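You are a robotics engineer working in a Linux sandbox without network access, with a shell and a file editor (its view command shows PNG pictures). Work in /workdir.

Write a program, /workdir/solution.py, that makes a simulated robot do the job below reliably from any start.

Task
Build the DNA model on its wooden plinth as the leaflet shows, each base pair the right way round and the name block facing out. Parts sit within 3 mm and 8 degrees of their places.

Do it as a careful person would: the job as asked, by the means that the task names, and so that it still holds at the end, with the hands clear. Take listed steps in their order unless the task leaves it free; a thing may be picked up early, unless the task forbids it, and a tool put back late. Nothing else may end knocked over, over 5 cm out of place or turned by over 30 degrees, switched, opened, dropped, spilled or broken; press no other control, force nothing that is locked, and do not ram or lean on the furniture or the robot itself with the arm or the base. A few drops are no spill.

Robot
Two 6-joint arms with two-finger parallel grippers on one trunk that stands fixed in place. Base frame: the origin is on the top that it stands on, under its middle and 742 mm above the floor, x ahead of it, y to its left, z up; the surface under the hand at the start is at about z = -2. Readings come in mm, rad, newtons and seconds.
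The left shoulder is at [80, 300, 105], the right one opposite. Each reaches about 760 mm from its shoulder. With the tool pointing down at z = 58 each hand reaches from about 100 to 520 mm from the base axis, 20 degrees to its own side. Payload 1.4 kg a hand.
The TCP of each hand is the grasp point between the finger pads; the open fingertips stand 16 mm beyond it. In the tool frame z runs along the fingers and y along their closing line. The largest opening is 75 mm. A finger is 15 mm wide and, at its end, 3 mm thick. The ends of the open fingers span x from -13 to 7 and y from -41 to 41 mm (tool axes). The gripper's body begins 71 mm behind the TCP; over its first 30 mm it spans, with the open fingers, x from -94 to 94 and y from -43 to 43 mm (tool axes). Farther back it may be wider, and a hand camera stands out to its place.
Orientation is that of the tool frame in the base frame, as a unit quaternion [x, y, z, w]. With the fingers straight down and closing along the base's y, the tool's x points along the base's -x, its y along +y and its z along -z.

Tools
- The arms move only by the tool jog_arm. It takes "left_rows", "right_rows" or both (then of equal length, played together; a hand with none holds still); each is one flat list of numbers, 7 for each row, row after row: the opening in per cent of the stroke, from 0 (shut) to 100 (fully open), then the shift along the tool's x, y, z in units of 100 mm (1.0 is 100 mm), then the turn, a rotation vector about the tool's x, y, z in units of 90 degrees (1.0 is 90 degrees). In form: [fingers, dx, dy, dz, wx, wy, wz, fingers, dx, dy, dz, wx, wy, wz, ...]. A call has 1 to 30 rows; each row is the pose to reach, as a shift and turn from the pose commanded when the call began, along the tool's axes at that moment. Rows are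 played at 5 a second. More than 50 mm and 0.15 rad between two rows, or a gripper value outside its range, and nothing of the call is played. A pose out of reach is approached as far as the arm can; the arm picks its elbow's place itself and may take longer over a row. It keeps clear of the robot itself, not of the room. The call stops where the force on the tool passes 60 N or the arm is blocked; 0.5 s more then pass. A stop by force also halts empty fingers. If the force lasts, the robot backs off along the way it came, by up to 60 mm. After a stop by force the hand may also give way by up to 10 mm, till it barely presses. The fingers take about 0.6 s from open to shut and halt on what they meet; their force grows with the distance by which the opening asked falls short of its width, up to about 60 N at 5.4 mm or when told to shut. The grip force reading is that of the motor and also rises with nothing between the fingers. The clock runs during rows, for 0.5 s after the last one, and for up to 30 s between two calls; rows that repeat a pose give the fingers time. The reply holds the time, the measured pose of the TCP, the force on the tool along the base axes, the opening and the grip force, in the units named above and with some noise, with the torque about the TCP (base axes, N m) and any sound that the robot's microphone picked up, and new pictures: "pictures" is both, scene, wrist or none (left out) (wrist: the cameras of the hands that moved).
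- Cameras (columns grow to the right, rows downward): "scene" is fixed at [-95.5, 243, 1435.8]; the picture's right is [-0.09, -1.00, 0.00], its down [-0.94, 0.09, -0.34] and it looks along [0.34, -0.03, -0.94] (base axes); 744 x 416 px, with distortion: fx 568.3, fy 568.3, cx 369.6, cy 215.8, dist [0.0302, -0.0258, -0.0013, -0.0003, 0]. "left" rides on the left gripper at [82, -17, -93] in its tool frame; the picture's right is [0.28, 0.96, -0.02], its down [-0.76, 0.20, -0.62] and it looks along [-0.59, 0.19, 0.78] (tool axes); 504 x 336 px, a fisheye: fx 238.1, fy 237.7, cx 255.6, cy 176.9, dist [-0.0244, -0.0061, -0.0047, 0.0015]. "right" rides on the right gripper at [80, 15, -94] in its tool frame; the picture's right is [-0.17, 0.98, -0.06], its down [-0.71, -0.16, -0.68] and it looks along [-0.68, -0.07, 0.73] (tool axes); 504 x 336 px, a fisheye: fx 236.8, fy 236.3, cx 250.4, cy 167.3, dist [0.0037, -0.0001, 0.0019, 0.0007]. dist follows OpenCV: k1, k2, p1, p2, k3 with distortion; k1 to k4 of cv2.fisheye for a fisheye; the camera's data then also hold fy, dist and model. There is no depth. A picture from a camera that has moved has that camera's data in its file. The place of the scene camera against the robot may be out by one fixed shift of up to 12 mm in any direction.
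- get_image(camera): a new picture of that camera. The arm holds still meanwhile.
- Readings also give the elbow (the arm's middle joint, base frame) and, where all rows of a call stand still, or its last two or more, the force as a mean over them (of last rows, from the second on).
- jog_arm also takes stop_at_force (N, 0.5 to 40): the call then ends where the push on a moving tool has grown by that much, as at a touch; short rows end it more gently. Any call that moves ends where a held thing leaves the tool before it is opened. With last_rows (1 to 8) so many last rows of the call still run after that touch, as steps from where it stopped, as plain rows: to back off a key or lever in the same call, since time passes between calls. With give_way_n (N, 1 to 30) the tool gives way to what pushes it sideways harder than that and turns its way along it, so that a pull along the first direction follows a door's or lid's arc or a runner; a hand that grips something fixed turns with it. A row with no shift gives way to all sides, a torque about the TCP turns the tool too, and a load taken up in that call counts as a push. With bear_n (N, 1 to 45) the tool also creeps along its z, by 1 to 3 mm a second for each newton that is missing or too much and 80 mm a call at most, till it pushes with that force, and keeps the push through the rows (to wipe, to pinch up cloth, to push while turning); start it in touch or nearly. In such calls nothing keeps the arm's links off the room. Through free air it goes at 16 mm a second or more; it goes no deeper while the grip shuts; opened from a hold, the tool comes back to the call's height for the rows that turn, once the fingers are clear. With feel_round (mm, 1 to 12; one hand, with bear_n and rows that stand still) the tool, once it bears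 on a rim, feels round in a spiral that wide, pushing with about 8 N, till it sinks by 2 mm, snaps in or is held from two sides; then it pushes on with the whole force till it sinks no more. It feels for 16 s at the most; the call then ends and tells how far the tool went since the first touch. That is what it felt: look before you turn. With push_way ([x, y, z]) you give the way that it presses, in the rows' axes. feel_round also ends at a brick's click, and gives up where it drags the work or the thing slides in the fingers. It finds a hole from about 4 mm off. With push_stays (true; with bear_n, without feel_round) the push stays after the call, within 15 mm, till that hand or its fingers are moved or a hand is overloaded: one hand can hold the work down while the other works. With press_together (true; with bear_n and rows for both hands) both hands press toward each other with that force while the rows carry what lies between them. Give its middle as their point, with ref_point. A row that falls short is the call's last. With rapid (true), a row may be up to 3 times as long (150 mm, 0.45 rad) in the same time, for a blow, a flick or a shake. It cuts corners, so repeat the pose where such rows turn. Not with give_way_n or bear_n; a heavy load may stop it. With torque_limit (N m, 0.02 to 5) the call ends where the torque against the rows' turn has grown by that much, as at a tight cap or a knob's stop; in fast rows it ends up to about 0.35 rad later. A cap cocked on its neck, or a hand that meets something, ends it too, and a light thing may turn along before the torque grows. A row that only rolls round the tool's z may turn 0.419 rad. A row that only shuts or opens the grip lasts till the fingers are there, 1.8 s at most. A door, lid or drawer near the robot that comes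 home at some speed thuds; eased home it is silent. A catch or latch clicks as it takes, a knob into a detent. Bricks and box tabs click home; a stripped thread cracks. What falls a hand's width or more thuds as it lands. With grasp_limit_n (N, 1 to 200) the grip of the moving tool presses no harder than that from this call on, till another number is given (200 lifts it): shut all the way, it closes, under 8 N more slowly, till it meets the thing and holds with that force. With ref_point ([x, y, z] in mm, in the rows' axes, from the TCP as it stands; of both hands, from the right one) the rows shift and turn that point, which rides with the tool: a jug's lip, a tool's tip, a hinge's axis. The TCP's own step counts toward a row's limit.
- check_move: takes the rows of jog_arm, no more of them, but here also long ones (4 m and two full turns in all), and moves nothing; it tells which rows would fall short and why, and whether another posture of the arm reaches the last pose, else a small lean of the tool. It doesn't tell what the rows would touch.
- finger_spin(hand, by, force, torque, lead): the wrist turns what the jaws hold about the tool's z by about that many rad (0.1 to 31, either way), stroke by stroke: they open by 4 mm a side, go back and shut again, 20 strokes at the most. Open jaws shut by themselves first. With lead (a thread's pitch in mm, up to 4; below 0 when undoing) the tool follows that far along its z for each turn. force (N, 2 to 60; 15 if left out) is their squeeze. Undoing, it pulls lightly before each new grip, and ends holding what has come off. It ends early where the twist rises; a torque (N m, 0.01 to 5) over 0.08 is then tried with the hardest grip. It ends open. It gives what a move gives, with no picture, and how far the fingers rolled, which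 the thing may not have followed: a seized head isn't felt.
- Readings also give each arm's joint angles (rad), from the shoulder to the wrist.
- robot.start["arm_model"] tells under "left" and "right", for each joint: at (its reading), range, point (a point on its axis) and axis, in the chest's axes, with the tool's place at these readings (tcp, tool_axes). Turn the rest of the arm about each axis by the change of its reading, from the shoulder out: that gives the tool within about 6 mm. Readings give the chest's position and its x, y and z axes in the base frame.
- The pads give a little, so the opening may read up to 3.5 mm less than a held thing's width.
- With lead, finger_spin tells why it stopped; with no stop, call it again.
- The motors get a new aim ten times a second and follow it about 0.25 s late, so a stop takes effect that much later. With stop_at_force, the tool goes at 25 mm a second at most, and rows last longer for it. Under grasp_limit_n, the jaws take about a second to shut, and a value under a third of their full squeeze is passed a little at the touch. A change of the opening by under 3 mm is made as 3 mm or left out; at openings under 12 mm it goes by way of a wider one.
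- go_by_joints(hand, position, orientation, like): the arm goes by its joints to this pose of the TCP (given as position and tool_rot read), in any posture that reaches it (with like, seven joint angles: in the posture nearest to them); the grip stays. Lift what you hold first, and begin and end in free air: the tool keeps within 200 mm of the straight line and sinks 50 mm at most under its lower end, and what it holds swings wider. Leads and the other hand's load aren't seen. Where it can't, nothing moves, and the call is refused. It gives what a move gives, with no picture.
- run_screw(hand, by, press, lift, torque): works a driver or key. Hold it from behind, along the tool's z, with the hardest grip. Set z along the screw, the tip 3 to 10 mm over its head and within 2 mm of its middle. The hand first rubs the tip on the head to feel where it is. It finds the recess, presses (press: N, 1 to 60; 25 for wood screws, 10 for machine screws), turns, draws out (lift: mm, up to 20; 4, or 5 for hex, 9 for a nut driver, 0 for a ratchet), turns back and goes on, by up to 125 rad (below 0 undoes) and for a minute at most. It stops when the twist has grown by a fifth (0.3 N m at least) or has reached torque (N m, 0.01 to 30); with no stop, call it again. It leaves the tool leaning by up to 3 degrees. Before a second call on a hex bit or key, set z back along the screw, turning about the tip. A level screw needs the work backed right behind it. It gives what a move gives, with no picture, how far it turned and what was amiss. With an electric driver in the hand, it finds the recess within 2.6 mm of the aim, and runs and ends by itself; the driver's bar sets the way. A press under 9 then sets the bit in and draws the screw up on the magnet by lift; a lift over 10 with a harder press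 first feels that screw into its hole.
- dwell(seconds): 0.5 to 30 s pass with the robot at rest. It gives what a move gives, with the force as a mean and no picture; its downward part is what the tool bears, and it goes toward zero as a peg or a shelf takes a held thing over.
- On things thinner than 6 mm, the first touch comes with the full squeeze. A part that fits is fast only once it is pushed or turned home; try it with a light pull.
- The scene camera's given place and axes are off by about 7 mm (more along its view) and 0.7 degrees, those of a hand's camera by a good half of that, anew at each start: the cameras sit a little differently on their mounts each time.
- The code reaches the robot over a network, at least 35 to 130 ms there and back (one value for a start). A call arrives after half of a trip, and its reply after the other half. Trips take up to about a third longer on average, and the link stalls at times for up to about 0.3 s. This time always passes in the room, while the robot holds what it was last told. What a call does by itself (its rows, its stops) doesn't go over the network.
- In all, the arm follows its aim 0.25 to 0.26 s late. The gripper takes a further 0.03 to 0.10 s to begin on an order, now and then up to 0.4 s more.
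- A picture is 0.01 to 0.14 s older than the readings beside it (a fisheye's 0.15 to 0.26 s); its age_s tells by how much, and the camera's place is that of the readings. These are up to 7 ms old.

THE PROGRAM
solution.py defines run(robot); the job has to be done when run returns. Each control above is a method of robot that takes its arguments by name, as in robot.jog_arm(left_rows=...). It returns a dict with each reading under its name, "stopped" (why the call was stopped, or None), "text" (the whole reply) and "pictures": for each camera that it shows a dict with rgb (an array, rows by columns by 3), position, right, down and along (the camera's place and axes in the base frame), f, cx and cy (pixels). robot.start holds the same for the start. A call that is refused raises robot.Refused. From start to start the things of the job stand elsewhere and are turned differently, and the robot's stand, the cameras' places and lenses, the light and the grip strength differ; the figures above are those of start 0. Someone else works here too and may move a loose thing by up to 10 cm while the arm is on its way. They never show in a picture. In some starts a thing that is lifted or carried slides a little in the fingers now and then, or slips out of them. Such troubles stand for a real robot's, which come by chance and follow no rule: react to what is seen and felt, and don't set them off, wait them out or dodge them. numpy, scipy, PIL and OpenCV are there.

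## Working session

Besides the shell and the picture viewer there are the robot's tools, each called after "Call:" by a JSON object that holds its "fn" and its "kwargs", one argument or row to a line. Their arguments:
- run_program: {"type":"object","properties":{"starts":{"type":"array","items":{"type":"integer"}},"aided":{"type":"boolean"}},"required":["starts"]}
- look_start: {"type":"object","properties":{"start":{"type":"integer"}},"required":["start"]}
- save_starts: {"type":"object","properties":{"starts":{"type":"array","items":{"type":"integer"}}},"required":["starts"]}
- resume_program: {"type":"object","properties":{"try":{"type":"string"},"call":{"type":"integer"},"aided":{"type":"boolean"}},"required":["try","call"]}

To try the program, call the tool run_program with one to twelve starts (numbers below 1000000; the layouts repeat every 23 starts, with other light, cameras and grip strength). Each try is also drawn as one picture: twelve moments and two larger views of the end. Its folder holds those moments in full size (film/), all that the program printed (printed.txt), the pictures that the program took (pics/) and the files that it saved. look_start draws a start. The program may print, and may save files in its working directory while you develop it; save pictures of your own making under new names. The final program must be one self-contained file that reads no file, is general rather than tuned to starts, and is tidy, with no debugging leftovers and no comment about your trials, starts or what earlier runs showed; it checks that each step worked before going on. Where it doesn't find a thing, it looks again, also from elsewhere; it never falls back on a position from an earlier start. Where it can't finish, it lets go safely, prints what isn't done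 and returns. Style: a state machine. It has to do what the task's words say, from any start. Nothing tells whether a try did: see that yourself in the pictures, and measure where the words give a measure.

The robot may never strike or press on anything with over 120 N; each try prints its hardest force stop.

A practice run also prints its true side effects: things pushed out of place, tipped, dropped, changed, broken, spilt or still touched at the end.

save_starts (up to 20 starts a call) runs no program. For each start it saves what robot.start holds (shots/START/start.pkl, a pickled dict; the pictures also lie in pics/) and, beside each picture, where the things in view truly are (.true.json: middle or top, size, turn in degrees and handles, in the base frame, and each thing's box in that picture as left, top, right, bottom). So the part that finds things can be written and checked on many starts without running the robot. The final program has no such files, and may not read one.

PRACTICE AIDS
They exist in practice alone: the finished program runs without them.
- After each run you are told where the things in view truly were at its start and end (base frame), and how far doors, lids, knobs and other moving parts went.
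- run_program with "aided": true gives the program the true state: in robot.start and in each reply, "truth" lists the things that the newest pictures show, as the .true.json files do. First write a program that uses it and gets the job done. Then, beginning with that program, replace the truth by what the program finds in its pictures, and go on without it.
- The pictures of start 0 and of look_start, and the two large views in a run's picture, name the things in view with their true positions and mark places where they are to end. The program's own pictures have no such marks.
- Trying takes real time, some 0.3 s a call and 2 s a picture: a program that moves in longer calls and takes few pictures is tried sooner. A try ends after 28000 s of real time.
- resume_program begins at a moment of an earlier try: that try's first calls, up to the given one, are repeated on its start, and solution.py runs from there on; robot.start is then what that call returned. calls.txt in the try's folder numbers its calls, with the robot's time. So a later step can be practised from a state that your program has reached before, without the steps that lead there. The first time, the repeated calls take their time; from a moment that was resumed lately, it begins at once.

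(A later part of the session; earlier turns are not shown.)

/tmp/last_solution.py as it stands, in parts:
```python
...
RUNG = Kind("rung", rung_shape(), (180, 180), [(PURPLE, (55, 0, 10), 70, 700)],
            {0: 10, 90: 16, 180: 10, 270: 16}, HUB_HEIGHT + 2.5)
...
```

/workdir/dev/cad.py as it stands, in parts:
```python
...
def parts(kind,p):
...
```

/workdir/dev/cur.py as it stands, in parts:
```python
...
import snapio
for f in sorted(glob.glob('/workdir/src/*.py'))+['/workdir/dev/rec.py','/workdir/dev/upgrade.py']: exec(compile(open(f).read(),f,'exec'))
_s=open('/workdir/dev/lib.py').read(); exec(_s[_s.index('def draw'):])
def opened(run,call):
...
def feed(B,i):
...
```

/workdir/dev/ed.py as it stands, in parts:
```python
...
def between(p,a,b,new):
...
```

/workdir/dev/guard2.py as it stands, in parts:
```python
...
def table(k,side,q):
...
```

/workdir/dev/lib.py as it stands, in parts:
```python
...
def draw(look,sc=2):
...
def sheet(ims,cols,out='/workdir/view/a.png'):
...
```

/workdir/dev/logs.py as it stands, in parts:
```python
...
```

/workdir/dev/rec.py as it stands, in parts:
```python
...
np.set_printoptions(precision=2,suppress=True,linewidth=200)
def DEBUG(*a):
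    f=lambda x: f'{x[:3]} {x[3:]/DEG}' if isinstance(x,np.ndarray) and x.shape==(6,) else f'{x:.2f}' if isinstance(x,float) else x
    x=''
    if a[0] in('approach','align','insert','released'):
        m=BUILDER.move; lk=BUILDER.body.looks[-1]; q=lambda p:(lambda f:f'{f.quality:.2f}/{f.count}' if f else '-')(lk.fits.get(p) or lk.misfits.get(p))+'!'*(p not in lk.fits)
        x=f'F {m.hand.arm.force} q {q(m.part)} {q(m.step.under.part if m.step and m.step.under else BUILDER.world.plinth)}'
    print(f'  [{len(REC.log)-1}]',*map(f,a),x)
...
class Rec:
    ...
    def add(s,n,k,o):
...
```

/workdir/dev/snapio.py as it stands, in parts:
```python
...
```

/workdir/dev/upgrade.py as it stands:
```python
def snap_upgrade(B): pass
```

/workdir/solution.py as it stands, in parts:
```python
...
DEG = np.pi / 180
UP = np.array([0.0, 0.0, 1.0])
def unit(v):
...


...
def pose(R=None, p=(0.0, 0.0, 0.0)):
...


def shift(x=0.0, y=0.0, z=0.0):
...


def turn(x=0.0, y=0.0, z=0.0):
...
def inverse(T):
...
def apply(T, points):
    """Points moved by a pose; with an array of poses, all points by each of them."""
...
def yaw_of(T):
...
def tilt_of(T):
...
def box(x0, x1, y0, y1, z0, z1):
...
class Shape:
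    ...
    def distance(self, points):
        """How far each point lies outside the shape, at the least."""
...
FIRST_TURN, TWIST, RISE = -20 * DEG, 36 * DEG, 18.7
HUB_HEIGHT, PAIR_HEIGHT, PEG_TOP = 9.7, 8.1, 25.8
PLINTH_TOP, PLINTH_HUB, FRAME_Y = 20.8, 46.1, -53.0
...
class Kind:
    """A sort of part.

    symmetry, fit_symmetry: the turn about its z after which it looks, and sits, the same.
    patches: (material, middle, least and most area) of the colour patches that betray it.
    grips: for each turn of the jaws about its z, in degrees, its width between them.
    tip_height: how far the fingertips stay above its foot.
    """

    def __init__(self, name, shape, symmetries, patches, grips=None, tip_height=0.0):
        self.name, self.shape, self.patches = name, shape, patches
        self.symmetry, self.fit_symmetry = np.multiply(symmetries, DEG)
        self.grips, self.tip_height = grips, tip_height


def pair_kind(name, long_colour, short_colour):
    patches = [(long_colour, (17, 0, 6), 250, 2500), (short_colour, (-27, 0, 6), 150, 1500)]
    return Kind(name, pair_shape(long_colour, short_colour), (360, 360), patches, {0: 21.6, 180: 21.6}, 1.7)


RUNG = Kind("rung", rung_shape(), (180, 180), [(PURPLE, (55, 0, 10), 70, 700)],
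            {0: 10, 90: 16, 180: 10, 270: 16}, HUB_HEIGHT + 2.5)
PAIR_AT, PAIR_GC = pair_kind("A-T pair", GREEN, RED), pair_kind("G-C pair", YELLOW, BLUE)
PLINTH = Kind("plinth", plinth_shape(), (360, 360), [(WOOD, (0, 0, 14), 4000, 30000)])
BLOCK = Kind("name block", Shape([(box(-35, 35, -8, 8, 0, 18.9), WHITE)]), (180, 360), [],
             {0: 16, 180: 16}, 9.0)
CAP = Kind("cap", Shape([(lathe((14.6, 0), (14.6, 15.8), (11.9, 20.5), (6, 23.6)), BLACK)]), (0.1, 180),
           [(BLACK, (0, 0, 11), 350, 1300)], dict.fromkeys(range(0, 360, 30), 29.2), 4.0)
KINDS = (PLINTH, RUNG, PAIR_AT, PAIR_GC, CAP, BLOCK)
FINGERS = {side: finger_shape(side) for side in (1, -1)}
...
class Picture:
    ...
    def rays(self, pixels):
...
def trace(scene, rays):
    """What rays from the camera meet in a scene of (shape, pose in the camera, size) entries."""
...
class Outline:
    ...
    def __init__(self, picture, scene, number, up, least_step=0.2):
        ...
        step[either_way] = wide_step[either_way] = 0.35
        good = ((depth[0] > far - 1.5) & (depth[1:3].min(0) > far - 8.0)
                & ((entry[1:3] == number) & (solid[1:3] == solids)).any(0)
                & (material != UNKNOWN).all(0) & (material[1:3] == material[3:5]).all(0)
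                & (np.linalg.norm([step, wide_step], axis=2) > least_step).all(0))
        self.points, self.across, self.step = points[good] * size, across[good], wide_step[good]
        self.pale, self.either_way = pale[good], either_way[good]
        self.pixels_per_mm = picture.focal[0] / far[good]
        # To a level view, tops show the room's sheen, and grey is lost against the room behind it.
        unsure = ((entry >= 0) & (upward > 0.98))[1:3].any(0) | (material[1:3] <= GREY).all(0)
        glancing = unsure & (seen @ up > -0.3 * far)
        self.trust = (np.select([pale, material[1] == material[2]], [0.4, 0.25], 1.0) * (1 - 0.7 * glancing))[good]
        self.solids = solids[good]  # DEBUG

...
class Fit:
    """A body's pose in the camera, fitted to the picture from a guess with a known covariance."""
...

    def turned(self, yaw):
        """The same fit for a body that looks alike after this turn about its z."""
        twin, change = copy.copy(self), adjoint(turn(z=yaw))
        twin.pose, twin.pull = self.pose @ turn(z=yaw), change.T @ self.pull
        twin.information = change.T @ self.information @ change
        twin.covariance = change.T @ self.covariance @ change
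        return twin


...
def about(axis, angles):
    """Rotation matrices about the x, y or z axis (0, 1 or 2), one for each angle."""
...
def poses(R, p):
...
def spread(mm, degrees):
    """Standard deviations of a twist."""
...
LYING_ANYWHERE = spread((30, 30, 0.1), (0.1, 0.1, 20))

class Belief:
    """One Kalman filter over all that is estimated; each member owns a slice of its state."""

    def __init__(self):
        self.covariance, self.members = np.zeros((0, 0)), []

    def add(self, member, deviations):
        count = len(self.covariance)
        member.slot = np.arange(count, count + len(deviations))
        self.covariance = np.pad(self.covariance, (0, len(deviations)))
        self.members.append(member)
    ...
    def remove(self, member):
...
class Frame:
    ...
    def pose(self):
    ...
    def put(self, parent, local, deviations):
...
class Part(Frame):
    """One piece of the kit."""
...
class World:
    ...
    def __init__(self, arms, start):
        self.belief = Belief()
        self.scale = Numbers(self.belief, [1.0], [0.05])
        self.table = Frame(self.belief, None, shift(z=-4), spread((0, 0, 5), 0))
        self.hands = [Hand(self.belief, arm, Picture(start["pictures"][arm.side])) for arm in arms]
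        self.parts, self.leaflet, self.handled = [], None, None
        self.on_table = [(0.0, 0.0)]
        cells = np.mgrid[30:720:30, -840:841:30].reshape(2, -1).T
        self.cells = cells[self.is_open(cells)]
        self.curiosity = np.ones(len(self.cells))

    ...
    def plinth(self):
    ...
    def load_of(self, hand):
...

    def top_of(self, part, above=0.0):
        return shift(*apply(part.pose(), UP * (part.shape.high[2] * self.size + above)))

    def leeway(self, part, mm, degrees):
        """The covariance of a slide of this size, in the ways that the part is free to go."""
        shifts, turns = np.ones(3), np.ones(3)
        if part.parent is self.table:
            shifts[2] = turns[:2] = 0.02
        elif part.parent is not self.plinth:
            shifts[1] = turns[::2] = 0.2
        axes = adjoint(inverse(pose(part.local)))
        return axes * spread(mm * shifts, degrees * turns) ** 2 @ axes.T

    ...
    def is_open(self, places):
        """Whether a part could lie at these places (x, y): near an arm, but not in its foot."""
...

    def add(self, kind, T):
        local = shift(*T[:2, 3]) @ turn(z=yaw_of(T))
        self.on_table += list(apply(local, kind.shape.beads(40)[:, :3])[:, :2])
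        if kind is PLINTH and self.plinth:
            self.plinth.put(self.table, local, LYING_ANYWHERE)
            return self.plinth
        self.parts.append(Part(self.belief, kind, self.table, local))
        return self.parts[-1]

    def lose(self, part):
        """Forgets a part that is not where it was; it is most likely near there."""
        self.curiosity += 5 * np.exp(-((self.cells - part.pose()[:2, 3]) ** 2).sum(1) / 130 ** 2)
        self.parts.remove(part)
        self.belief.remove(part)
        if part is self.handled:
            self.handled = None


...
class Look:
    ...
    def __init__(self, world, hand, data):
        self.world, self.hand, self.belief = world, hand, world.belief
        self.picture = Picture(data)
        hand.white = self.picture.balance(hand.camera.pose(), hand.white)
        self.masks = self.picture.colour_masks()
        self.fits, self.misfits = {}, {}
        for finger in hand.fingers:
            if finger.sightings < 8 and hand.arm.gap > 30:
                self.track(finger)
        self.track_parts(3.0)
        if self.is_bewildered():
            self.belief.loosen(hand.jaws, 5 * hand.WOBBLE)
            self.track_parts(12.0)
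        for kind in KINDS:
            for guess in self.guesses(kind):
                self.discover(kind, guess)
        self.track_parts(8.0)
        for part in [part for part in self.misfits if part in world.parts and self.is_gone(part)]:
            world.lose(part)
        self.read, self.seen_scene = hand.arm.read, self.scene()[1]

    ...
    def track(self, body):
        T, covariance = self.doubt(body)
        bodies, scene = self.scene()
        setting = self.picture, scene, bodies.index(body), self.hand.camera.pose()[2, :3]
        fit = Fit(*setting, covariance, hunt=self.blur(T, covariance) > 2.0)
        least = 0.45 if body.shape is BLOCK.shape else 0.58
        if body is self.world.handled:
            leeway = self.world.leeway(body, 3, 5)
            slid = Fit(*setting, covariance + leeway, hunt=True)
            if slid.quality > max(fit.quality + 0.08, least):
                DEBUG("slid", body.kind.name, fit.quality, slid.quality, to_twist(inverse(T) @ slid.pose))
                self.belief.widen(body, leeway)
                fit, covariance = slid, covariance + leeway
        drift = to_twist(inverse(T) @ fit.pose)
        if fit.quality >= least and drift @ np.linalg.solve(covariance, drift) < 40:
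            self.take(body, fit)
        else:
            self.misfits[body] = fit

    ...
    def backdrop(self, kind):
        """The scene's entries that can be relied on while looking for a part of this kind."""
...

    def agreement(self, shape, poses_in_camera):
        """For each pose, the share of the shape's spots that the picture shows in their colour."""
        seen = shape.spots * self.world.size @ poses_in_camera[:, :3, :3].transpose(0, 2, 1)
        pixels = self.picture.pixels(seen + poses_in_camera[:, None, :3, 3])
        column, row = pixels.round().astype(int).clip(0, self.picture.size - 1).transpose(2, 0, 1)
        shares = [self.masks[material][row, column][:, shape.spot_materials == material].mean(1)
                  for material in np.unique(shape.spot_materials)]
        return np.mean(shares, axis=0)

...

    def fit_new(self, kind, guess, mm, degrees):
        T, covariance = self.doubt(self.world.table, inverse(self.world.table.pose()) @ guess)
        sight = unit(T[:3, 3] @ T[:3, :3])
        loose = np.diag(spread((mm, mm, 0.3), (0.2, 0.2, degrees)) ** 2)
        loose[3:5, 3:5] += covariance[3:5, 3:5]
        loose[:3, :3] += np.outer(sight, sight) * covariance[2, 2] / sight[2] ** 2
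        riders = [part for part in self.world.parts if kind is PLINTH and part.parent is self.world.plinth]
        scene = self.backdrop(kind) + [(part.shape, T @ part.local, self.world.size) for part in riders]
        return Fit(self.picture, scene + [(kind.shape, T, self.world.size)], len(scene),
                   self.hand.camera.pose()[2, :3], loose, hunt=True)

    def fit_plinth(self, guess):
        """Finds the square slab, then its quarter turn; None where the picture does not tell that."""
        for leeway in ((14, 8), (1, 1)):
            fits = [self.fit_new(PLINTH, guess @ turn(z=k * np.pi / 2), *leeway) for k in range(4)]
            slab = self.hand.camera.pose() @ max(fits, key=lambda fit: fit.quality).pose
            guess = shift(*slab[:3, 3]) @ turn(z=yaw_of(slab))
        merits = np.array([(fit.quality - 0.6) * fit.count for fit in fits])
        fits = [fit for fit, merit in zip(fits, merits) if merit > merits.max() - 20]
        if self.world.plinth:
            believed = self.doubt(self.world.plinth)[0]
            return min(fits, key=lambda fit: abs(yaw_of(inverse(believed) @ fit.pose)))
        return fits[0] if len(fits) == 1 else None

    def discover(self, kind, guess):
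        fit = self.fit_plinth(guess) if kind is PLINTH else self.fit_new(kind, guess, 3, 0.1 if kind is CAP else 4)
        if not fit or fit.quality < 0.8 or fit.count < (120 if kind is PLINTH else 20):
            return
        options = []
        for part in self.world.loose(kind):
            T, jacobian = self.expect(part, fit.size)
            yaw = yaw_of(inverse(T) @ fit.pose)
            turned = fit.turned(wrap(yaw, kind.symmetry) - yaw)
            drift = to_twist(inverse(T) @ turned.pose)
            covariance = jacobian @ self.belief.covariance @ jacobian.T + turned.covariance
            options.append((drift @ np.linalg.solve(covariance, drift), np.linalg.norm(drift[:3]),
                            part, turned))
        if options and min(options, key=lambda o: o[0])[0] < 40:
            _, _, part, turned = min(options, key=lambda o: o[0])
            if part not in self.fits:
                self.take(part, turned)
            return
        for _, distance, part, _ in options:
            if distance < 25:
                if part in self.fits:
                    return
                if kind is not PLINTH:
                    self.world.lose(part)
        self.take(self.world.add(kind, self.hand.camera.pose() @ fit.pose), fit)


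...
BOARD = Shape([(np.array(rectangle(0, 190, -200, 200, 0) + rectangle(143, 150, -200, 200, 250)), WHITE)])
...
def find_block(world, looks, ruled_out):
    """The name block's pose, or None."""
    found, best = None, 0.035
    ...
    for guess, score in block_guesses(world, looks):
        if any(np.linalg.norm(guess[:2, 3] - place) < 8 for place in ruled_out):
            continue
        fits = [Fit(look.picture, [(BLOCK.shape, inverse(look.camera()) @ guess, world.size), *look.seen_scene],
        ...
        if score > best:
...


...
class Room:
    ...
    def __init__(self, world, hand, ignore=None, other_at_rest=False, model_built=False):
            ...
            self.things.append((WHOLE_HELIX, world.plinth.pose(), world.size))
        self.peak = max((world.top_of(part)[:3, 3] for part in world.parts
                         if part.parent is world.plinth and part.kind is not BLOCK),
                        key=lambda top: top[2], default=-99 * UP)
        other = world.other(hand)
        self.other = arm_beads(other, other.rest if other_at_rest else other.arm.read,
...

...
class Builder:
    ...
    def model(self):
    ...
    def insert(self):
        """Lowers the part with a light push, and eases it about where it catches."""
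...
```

```bash
cd /workdir && cp -r src /tmp/src_022 && cat > /tmp/e.py <<'E'
import sys; sys.path.insert(0,'dev'); from ed import *
# kit
sub('c_kit','''    tip_height: how far the fingertips stay above its foot.
    """

    def __init__(self, name, shape, symmetries, patches, grips=None, tip_height=0.0):''','''    tip_height: how far the fingertips stay above its foot.
    handles: boxes whose faces the jaws can pinch, however the part lies.
    """

    def __init__(self, name, shape, symmetries, patches, grips=None, tip_height=0.0, handles=()):''')
sub('c_kit','self.grips, self.tip_height = grips, tip_height','self.grips, self.tip_height, self.handles = grips, tip_height, handles')
sub('c_kit','''patches, {0: 21.6, 180: 21.6}, 1.7)''','''patches, {0: 21.6, 180: 21.6}, 1.7,
                [box(-37, 37, -10.8, 10.8, 0, PAIR_HEIGHT)])''')
sub('c_kit','''270: 16}, HUB_HEIGHT + 2.5)''','''270: 16}, HUB_HEIGHT + 2.5,
            [box(-8, 8, -5, 5, HUB_HEIGHT, 24), box(-46, 46, -3.9, 3.9, 2.0, 7.7)])''')
sub('c_kit','''{0: 16, 180: 16}, 9.0)''','''{0: 16, 180: 16}, 9.0, [box(-35, 35, -8, 8, 0, 18.9)])''')
sub('c_kit','''29.2), 4.0)''','''29.2), 4.0,
           [box(-14.6, 14.6, -3, 3, 0, 15.8), box(-3, 3, -14.6, 14.6, 0, 15.8)])''')
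sub('c_kit','''KINDS = (''','''PAIRS = (PAIR_AT, PAIR_GC)
KINDS = (''')
# view: back to the plain rule for level views
between('d_view',"        # To a level view, tops show","        self.trust =",'''        # To a level view, tops show the room's sheen rather than their own colour.
        glancing = ((entry >= 0) & (upward > 0.98))[1:3].any(0) & (seen @ up > -0.3 * far)
''')
# world
sub('h_world','''        self.parts, self.leaflet, self.handled = [], None, None
''','''        self.parts, self.sought, self.leaflet, self.handled = [], set(), None, None
''')
sub('h_world','''    def leeway(self, part, mm, degrees):''','''    def is_astray(self, part):
        """Whether a loose part is tipped, or lies on another thing."""
        return part.parent is self.table and not is_flat(part.local)

    def leeway(self, part, mm, degrees):''')
sub('h_world','''            shifts[2] = turns[:2] = 0.02
''','''            shifts[2] = turns[:2] = 1.0 if self.is_astray(part) else 0.02
''')
sub('h_world','''

class Belief:''','''

def is_flat(T):
    """Whether a pose over the table is that of a part standing on it."""
    return tilt_of(T) < 6 * DEG and T[2, 3] < 4


class Belief:''')
between('h_world','    def add(self, kind, T):','    def lose','''    def add(self, kind, T, astray=False):
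        local = shift(*T[:2, 3]) @ turn(z=yaw_of(T))
        self.on_table += list(apply(local, kind.shape.beads(40)[:, :3])[:, :2])
        if kind is PLINTH and self.plinth:
            self.plinth.put(self.table, local, LYING_ANYWHERE)
            return self.plinth
        self.parts.append(Part(self.belief, kind, self.table, local))
        if astray:
            self.parts[-1].put(self.table, inverse(self.table.pose()) @ T, spread(30, 20))
        return self.parts[-1]

''')
sub('h_world','''        self.parts.remove(part)
''','''        self.sought.add(part.kind)
        self.parts.remove(part)
''')
sub('h_world','''    def top_of(self''','''    def middle_of(self, part):
        return apply(part.pose(), part.shape.spots.mean(0) * self.size)

    def peak(self):
        """The top of the helix as far as it is built."""
        return max((self.top_of(part)[:3, 3] for part in self.parts
                    if part.parent is self.plinth and part.kind is not BLOCK),
                   key=lambda top: top[2], default=-99 * UP)

    def top_of(self''')
between('k_room','        self.peak = max(','        other = world.other','''        self.peak = world.peak()
''')
# look
sub('i_look','''        for kind in KINDS:
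            for guess in self.guesses(kind):
                self.discover(kind, guess)
''','''        for kind in KINDS:
            self.discover(kind)
''')
sub('i_look','''        least = 0.45 if body.shape is BLOCK.shape else 0.58
''','''        least = 0.45 if body.shape is BLOCK.shape or body is self.world.load_of(self.hand) else 0.58
''')
between('i_look','    def agreement(self','    def fit_new','''    def agreement(self, shape, places, swell=1.0):
        """For each pose, the share of the shape's spots that the picture shows in their colour."""
        spots = (shape.spots + (swell - 1) * (shape.spots - shape.spots.mean(0))) * self.world.size
        pixels = self.picture.pixels(apply(inverse(self.hand.camera.pose()) @ places, spots))
        column, row = pixels.round().astype(int).clip(0, self.picture.size - 1).transpose(2, 0, 1)
        shares = [self.masks[material][row, column][:, shape.spot_materials == material].mean(1)
                  for material in np.unique(shape.spot_materials)]
        return np.mean(shares, axis=0)

    def patches(self, kind, level):
        """For each patch of colour that no known body explains: which point of a part it would be, and its ray."""
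        for material, anchor, least_area, most_area in kind.patches:
            mask = cv2.morphologyEx(self.masks[material].astype(np.uint8), cv2.MORPH_OPEN,
                                    np.ones((3, 3), np.uint8))
            count, numbers, stats, middles = cv2.connectedComponentsWithStats(mask)
            for number in 1 + np.argsort(-stats[1:, cv2.CC_STAT_AREA]):
                camera, size = self.hand.camera.pose(), self.world.size
                ray = camera[:3, :3] @ self.picture.rays(middles[number])
                far = (level + anchor[2] * size - camera[2, 3]) / ray[2]
                area = stats[number, cv2.CC_STAT_AREA] * (far / self.picture.focal[0]) ** 2
                place = (camera[:3, 3] + far * ray)[:2]
                if not (0 < far < self.FARTHEST and ray[2] < -0.3 and least_area < area < most_area
                        and self.world.is_open([place])[0]
                        and (level < PLINTH_TOP or np.linalg.norm(place - self.world.peak()[:2]) < 90)):
                    continue
                pixels = np.argwhere(numbers == number)[:, ::-1]
                behind = trace(self.backdrop(kind), self.picture.rays(pixels[::1 + len(pixels) // 40]))[3]
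                if np.mean(behind == material if self.may_be_astray(kind) else behind != TABLE) <= 0.4:
                    yield np.multiply(anchor, size), ray

    def may_be_astray(self, kind):
        return kind in self.world.sought and kind is not PLINTH

    def resting(self, kind, turns, anchor, ray, levels):
        """The poses of a part that is turned so, rests on these levels and has its anchor on the ray."""
        eye, beads = self.hand.camera.pose()[:3, 3], kind.shape.beads(6) * self.world.size
        heights = levels - (turns[:, 2] @ (beads[:, :3] - anchor).T - beads[:, 3]).min(1)
        return poses(turns, eye + np.outer((heights - eye[2]) / ray[2], ray) - turns @ anchor)

    def fit_standing(self, kind, anchor, ray):
        options = self.resting(kind, about(2, np.arange(0, 360, 4) * DEG), anchor, ray, self.world.floor)
        shares = self.agreement(kind.shape, options)
        if shares.max() <= 0.4:
            return None
        guess = options[sum(np.roll(shares, k) for k in range(-2, 3)).argmax()]
        return self.fit_plinth(guess) if kind is PLINTH else self.fit_new(kind, guess, 3, 0.1 if kind is CAP else 4)

    def fit_tumbled(self, kind, anchor, ray, level):
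        """Tries a part in all attitudes: first its colours, for each roll about its length, then its edges."""
        chance, guesses = np.random.default_rng(0), []
        for roll in np.arange(-45, 91 if kind in PAIRS else 271, 45) * DEG:
            tries = chance.normal((0, 0, roll, 0), (9, 0.35, 0.2, 14), (1500, 4))
            for reach in (1.0, 0.6, 0.3, 0.0):
                turns = about(2, tries[:, 0]) @ about(1, tries[:, 1]) @ about(0, tries[:, 2])
                options = self.resting(kind, turns, anchor, ray, level + np.abs(tries[:, 3]))
                options[:, :3, 3] += chance.normal(0, 1.5, (len(tries), 3))
                shares = self.agreement(kind.shape, options) - 0.4 * self.agreement(kind.shape, options, 1.3)
                tries = np.repeat(tries[np.argsort(-shares)[:12]], 25, axis=0)
                tries += reach * chance.normal(0, (0.06, 0.12, 0.15, 5), tries.shape)
            guesses.append((shares.max(), options[shares.argmax()]))
        camera, scene, fits = self.hand.camera.pose(), self.backdrop(kind), []
        for share, guess in sorted(guesses, key=lambda guess: -guess[0])[:4]:
            T = inverse(camera) @ guess
            for leeway in (1.0, 0.5) if share > 0.35 else ():
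                sight = unit(T[:3, 3] @ T[:3, :3])
                loose = leeway ** 2 * (np.diag(spread(2, (12, 5, 5)) ** 2) + np.outer(sight, sight) * 8 ** 2)
                fits.append(Fit(self.picture, scene + [(kind.shape, T, self.world.size)], len(scene),
                                camera[2, :3], loose, hunt=True))
                T = fits[-1].pose
            DEBUG("tumbled", kind.name, share, fits[-1].quality, fits[-1].count, (camera @ T)[:3, 3].round(), tilt_of(camera @ T) / DEG) if fits and VERBOSE else 0
        return max(fits, key=Fit.merit, default=None)

''')
sub('i_look','''        merits = np.array([(fit.quality - 0.6) * fit.count for fit in fits])
        fits = [fit for fit, merit in zip(fits, merits) if merit > merits.max() - 20]
''','''        fits = [fit for fit in fits if fit.merit() > max(map(Fit.merit, fits)) - 20]
''')
sub('d_view','''    def turned(self, yaw):''','''    def merit(self):
        return (self.quality - 0.6) * self.count

    def turned(self, yaw):''')
between('i_look','    def discover(self, kind, guess):','        options = []\n        for part in self.world.loose','''    def discover(self, kind):
        """Finds parts that stand on the table; one that is missed may also lie tumbled, even on the model."""
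        world = self.world
        for level in [world.floor] + [world.peak()[2] - RISE] * (self.may_be_astray(kind) and world.peak()[2] > 0):
            for anchor, ray in self.patches(kind, level):
                fit = self.fit_standing(kind, anchor, ray)
                if fit and (fit.quality < 0.8 or fit.count < (120 if kind is PLINTH else 20)):
                    fit = None
                tumbled = self.may_be_astray(kind) and self.fit_tumbled(kind, anchor, ray, level)
                if tumbled and tumbled.count > 50 and tumbled.quality > (fit.quality + 0.06 if fit else 0.75):
                    self.admit(kind, tumbled, astray=True)
                elif fit:
                    self.admit(kind, fit)

    def admit(self, kind, fit, astray=False):
        """Takes a fit for the known part that it matches, or else for a new one."""
''')
sub('i_look','''self.hand.camera.pose() @ fit.pose), fit)''','''self.hand.camera.pose() @ fit.pose, astray), fit)''')
# block: not on the leaflet
sub('j_leaflet','''        if any(np.linalg.norm(guess[:2, 3] - place) < 8 for place in ruled_out):
''','''        to_board = BOARD.distance(apply(inverse(world.leaflet[0]), guess[None, :3, 3]) / world.leaflet[1])
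        if to_board < 20 or any(np.linalg.norm(guess[:2, 3] - place) < 8 for place in ruled_out):
''')
sub('/workdir/dev/rec.py','def DEBUG(*a):','VERBOSE=False\ndef DEBUG(*a):')
sub('/workdir/dev/upgrade.py','def snap_upgrade(B): pass','''def snap_upgrade(B):
    if not hasattr(B.world,'sought'): B.world.sought=set()
    if B.move and not hasattr(B.move,'way'): B.move.way=UP; B.move.square=B.move.grip''')
E
python /tmp/e.py; grep -n "left the tool\|LOSE\|SEARCH" runs/022_start46/trace.txt | head -8;  grep -n "left the tool\|LOSE\|SEARCH" runs/022_start52/trace.txt | head -8; git diff --no-index --stat /tmp/src_022 src | tail -1; grep -n "glancing" runs/022_start46/solution.py
```

```text
21:  [34] LOSE rung [ 315. -256.   -2.] 7 
73:STOPPED 112 stopped in row 12 (left hand): the held thing left the tool; the commanded pose is now the measured one
75:Setback: the arm was stopped: stopped in row 12 (left hand): the held thing left the tool; the commanded pose is now the measured one
76:  [112] LOSE rung [318. 283. 129.] 16 
77:  [114] SEARCH ['rung'] 
78:  [117] SEARCH ['rung'] 
87:  [136] SEARCH ['rung'] 
88:  [138] SEARCH ['rung'] 
25:  [36] LOSE G-C pair [ 293. -154.   -3.] 5 
151:STOPPED 240 stopped in row 17 (left hand): the held thing left the tool; the commanded pose is now the measured one
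153:Setback: the arm was stopped: stopped in row 17 (left hand): the held thing left the tool; the commanded pose is now the measured one
154:  [240] LOSE rung [325. 314. 206.] 25 
155:  [242] SEARCH ['rung'] 
156:  [247] SEARCH ['rung'] 
167:  [264] SEARCH ['rung'] 
168:  [268] SEARCH ['rung'] 
480:        # A top seen at a glancing angle shows the room's sheen rather than its own colour.
481:        glancing = ((entry >= 0) & (upward > 0.98))[1:3].any(0) & (seen @ up > -0.3 * far)
482:        self.trust = (np.select([pale, material[1] == material[2]], [0.4, 0.25], 1.0) * (1 - 0.7 * glancing))[good]bash: git: command not found
```

```bash
cd /workdir && cat > /tmp/t1.py <<'E'
exec(open('dev/cur.py').read())
VERBOSE=True
ims=[]
for run,c,n in (('022_start46',113,8),('022_start52',241,11)):
    B=opened(run,c); B.world.sought={RUNG}
    for i in range(c,c+n):
        t=time.time(); lk=feed(B,i)
        if lk: print(i,'%.1fs'%(time.time()-t),[(p.pose()[:3,3].round(1),round(tilt_of(p.pose())/DEG),p.sightings) for p in B.world.parts if B.world.is_astray(p)]); ims.append(draw(lk,1.3))
    print([ (t['centre'],t['tilt']) for e in L[c:c+n] for t in e[2].get('truth',[]) if t['tilt']>8][:1])
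sheet(ims[:6],3)
E
python /tmp/t1.py
```

```text
Traceback (most recent call last):
  File "/tmp/t1.py", line 7, in <module>
    t=time.time(); lk=feed(B,i)
                      ~~~~^^^^^
  File "<string>", line 21, in feed
  File "/workdir/src/i_look.py", line 25, in __init__
    self.discover(kind)
    ~~~~~~~~~~~~~^^^^^^
  File "/workdir/src/i_look.py", line 246, in discover
    for level in [world.floor] + [world.peak()[2] - RISE] * (self.may_be_astray(kind) and world.peak()[2] > 0):
                                 ~~~~~~~~~~~~~~~~~~~~~~~~~^~~~~~~~~~~~~~~~~~~~~~~~~~~~~~~~~~~~~~~~~~~~~~~~~~~~
TypeError: can't multiply sequence by non-int of type 'numpy.bool'
```

View /workdir/view/a.png

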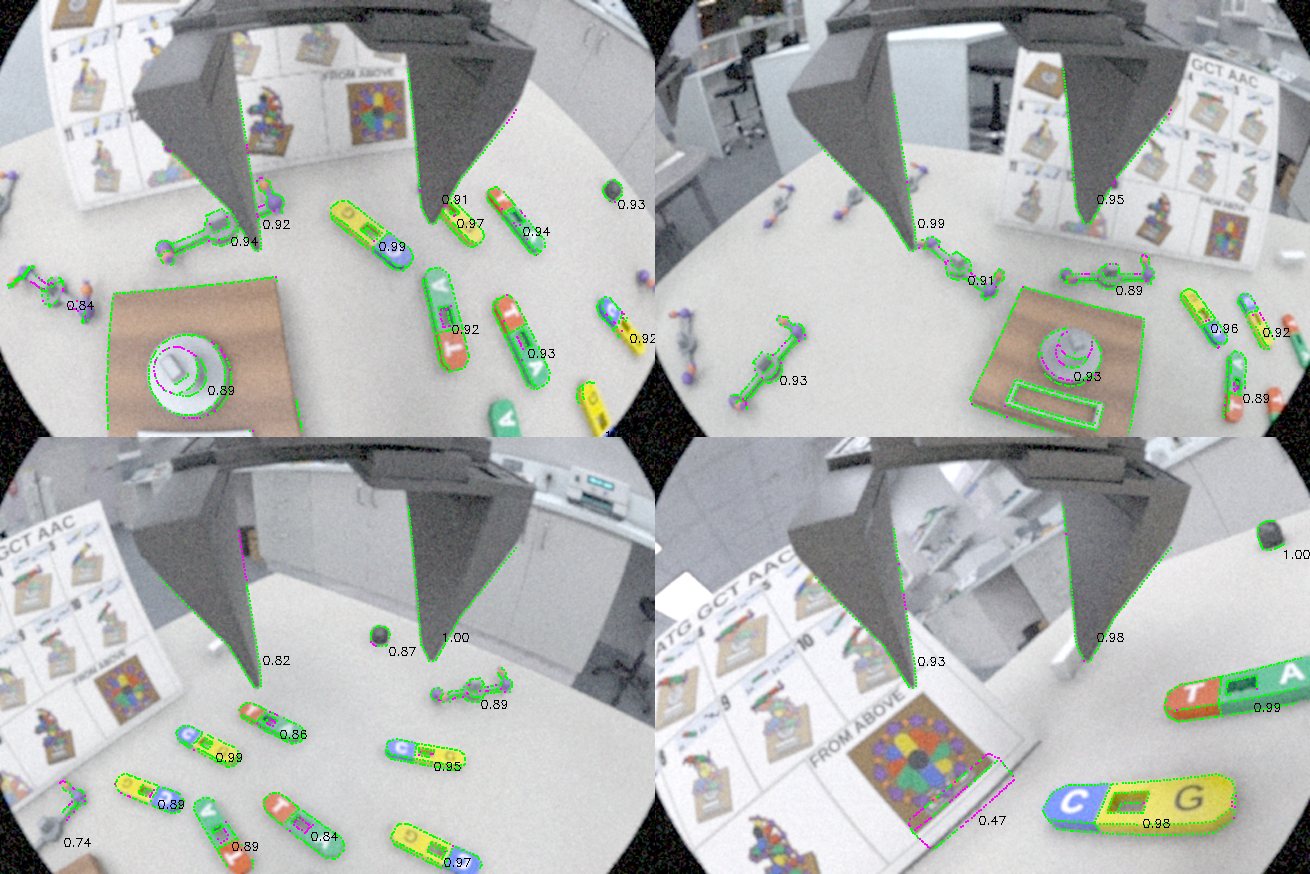

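```bash
cd /workdir && cat > /tmp/e.py <<'E'
import sys; sys.path.insert(0,'dev'); from ed import *
sub('i_look','''        world = self.world
        for level in [world.floor] + [world.peak()[2] - RISE] * (self.may_be_astray(kind) and world.peak()[2] > 0):
''','''        floor, top = self.world.floor, self.world.peak()[2] - RISE
        for level in (floor, top) if self.may_be_astray(kind) and top > floor else (floor,):
''')
sub('i_look','(level < PLINTH_TOP or','(level < self.world.floor + PLINTH_TOP or')
E
python /tmp/e.py; python /tmp/t1.py
```

```text
Traceback (most recent call last):
  File "/tmp/t1.py", line 7, in <module>
    t=time.time(); lk=feed(B,i)
                      ~~~~^^^^^
  File "<string>", line 21, in feed
  File "/workdir/src/i_look.py", line 25, in __init__
    self.discover(kind)
    ~~~~~~~~~~~~~^^^^^^
  File "/workdir/src/i_look.py", line 251, in discover
    tumbled = self.may_be_astray(kind) and self.fit_tumbled(kind, anchor, ray, level)
                                           ~~~~~~~~~~~~~~~~^^^^^^^^^^^^^^^^^^^^^^^^^^
  File "/workdir/src/i_look.py", line 213, in fit_tumbled
    loose = leeway ** 2 * (np.diag(spread(2, (12, 5, 5)) ** 2) + np.outer(sight, sight) * 8 ** 2)
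                           ~~~~~~~~~~~~~~~~~~~~~~~~~~~~~~~~~~~~^~~~~~~~~~~~~~~~~~~~~~~~~~~~~~~~~
ValueError: operands could not be broadcast together with shapes (6,6) (3,3) 
```

```bash
cd /workdir && cat > /tmp/e.py <<'E'
import sys; sys.path.insert(0,'dev'); from ed import *
sub('i_look','''                sight = unit(T[:3, 3] @ T[:3, :3])
                loose = leeway''','''                sight = np.r_[unit(T[:3, 3] @ T[:3, :3]), 0, 0, 0]
                loose = leeway''')
E
python /tmp/e.py; python /tmp/t1.py
```

```text
  [114] tumbled rung 0.67 0.13 115 [295. 279.  26.] 84.40 
  [114] tumbled rung 0.66 0.12 139 [293. 277.  31.] 78.26 
  [114] tumbled rung 0.66 0.19 98 [288. 278.  46.] 56.94 
  [114] tumbled rung 0.63 0.19 108 [292. 280.  45.] 96.32 
  [114] tumbled rung 0.55 0.32 132 [297. 309.  15.] 56.88 
  [114] tumbled rung 0.54 0.48 128 [294. 312.  24.] 85.34 
  [114] tumbled rung 0.52 0.33 117 [273. 296.  62.] 117.67 
  [114] tumbled rung 0.50 0.33 87 [339. 254.  26.] 169.55 
  [114] tumbled rung 0.64 0.71 83 [600. 480.  14.] 9.08 
  [114] tumbled rung 0.60 0.62 79 [596. 476.  15.] 11.57 
  [114] tumbled rung 0.55 0.88 84 [620. 490.   1.] 1.79 
  [114] tumbled rung 0.49 0.69 28 [593. 391.  21.] 77.72 
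114 2.1s []
  [117] tumbled rung 0.77 0.98 161 [302. 318.  11.] 86.68 
  [117] tumbled rung 0.74 0.78 173 [302. 311.  22.] 91.26 
  [117] tumbled rung 0.74 0.65 114 [305. 302.  13.] 48.17 
  [117] tumbled rung 0.70 0.56 110 [303. 295.  15.] 35.69 
  [117] ADD rung [302. 318.  11.] 86.68 
  [117] tumbled rung 0.66 0.94 70 [172. 643.  -3.] 0.71 
  [117] tumbled rung 0.57 0.47 55 [161. 544.  57.] 118.50 
  [117] tumbled rung 0.51 0.38 95 [180. 620.  30.] 23.32 
  [117] tumbled rung 0.50 0.25 45 [150. 534.  47.] 113.05 
117 1.4s [(array([302.6, 318.4,  10.1]), 86, 1)]
[([303.0, 304.0, 14.0], 86)]
  [242] tumbled rung 0.55 0.80 35 [343. 355.  19.] 86.62 
  [242] tumbled rung 0.55 0.85 37 [348. 356.  14.] 82.90 
  [242] tumbled rung 0.54 0.90 33 [343. 361.  19.] 84.15 
  [242] tumbled rung 0.44 0.54 48 [345. 341.  23.] 24.95 
242 0.5s []
247 0.8s []
249 0.5s []
251 0.1s []
[]
```

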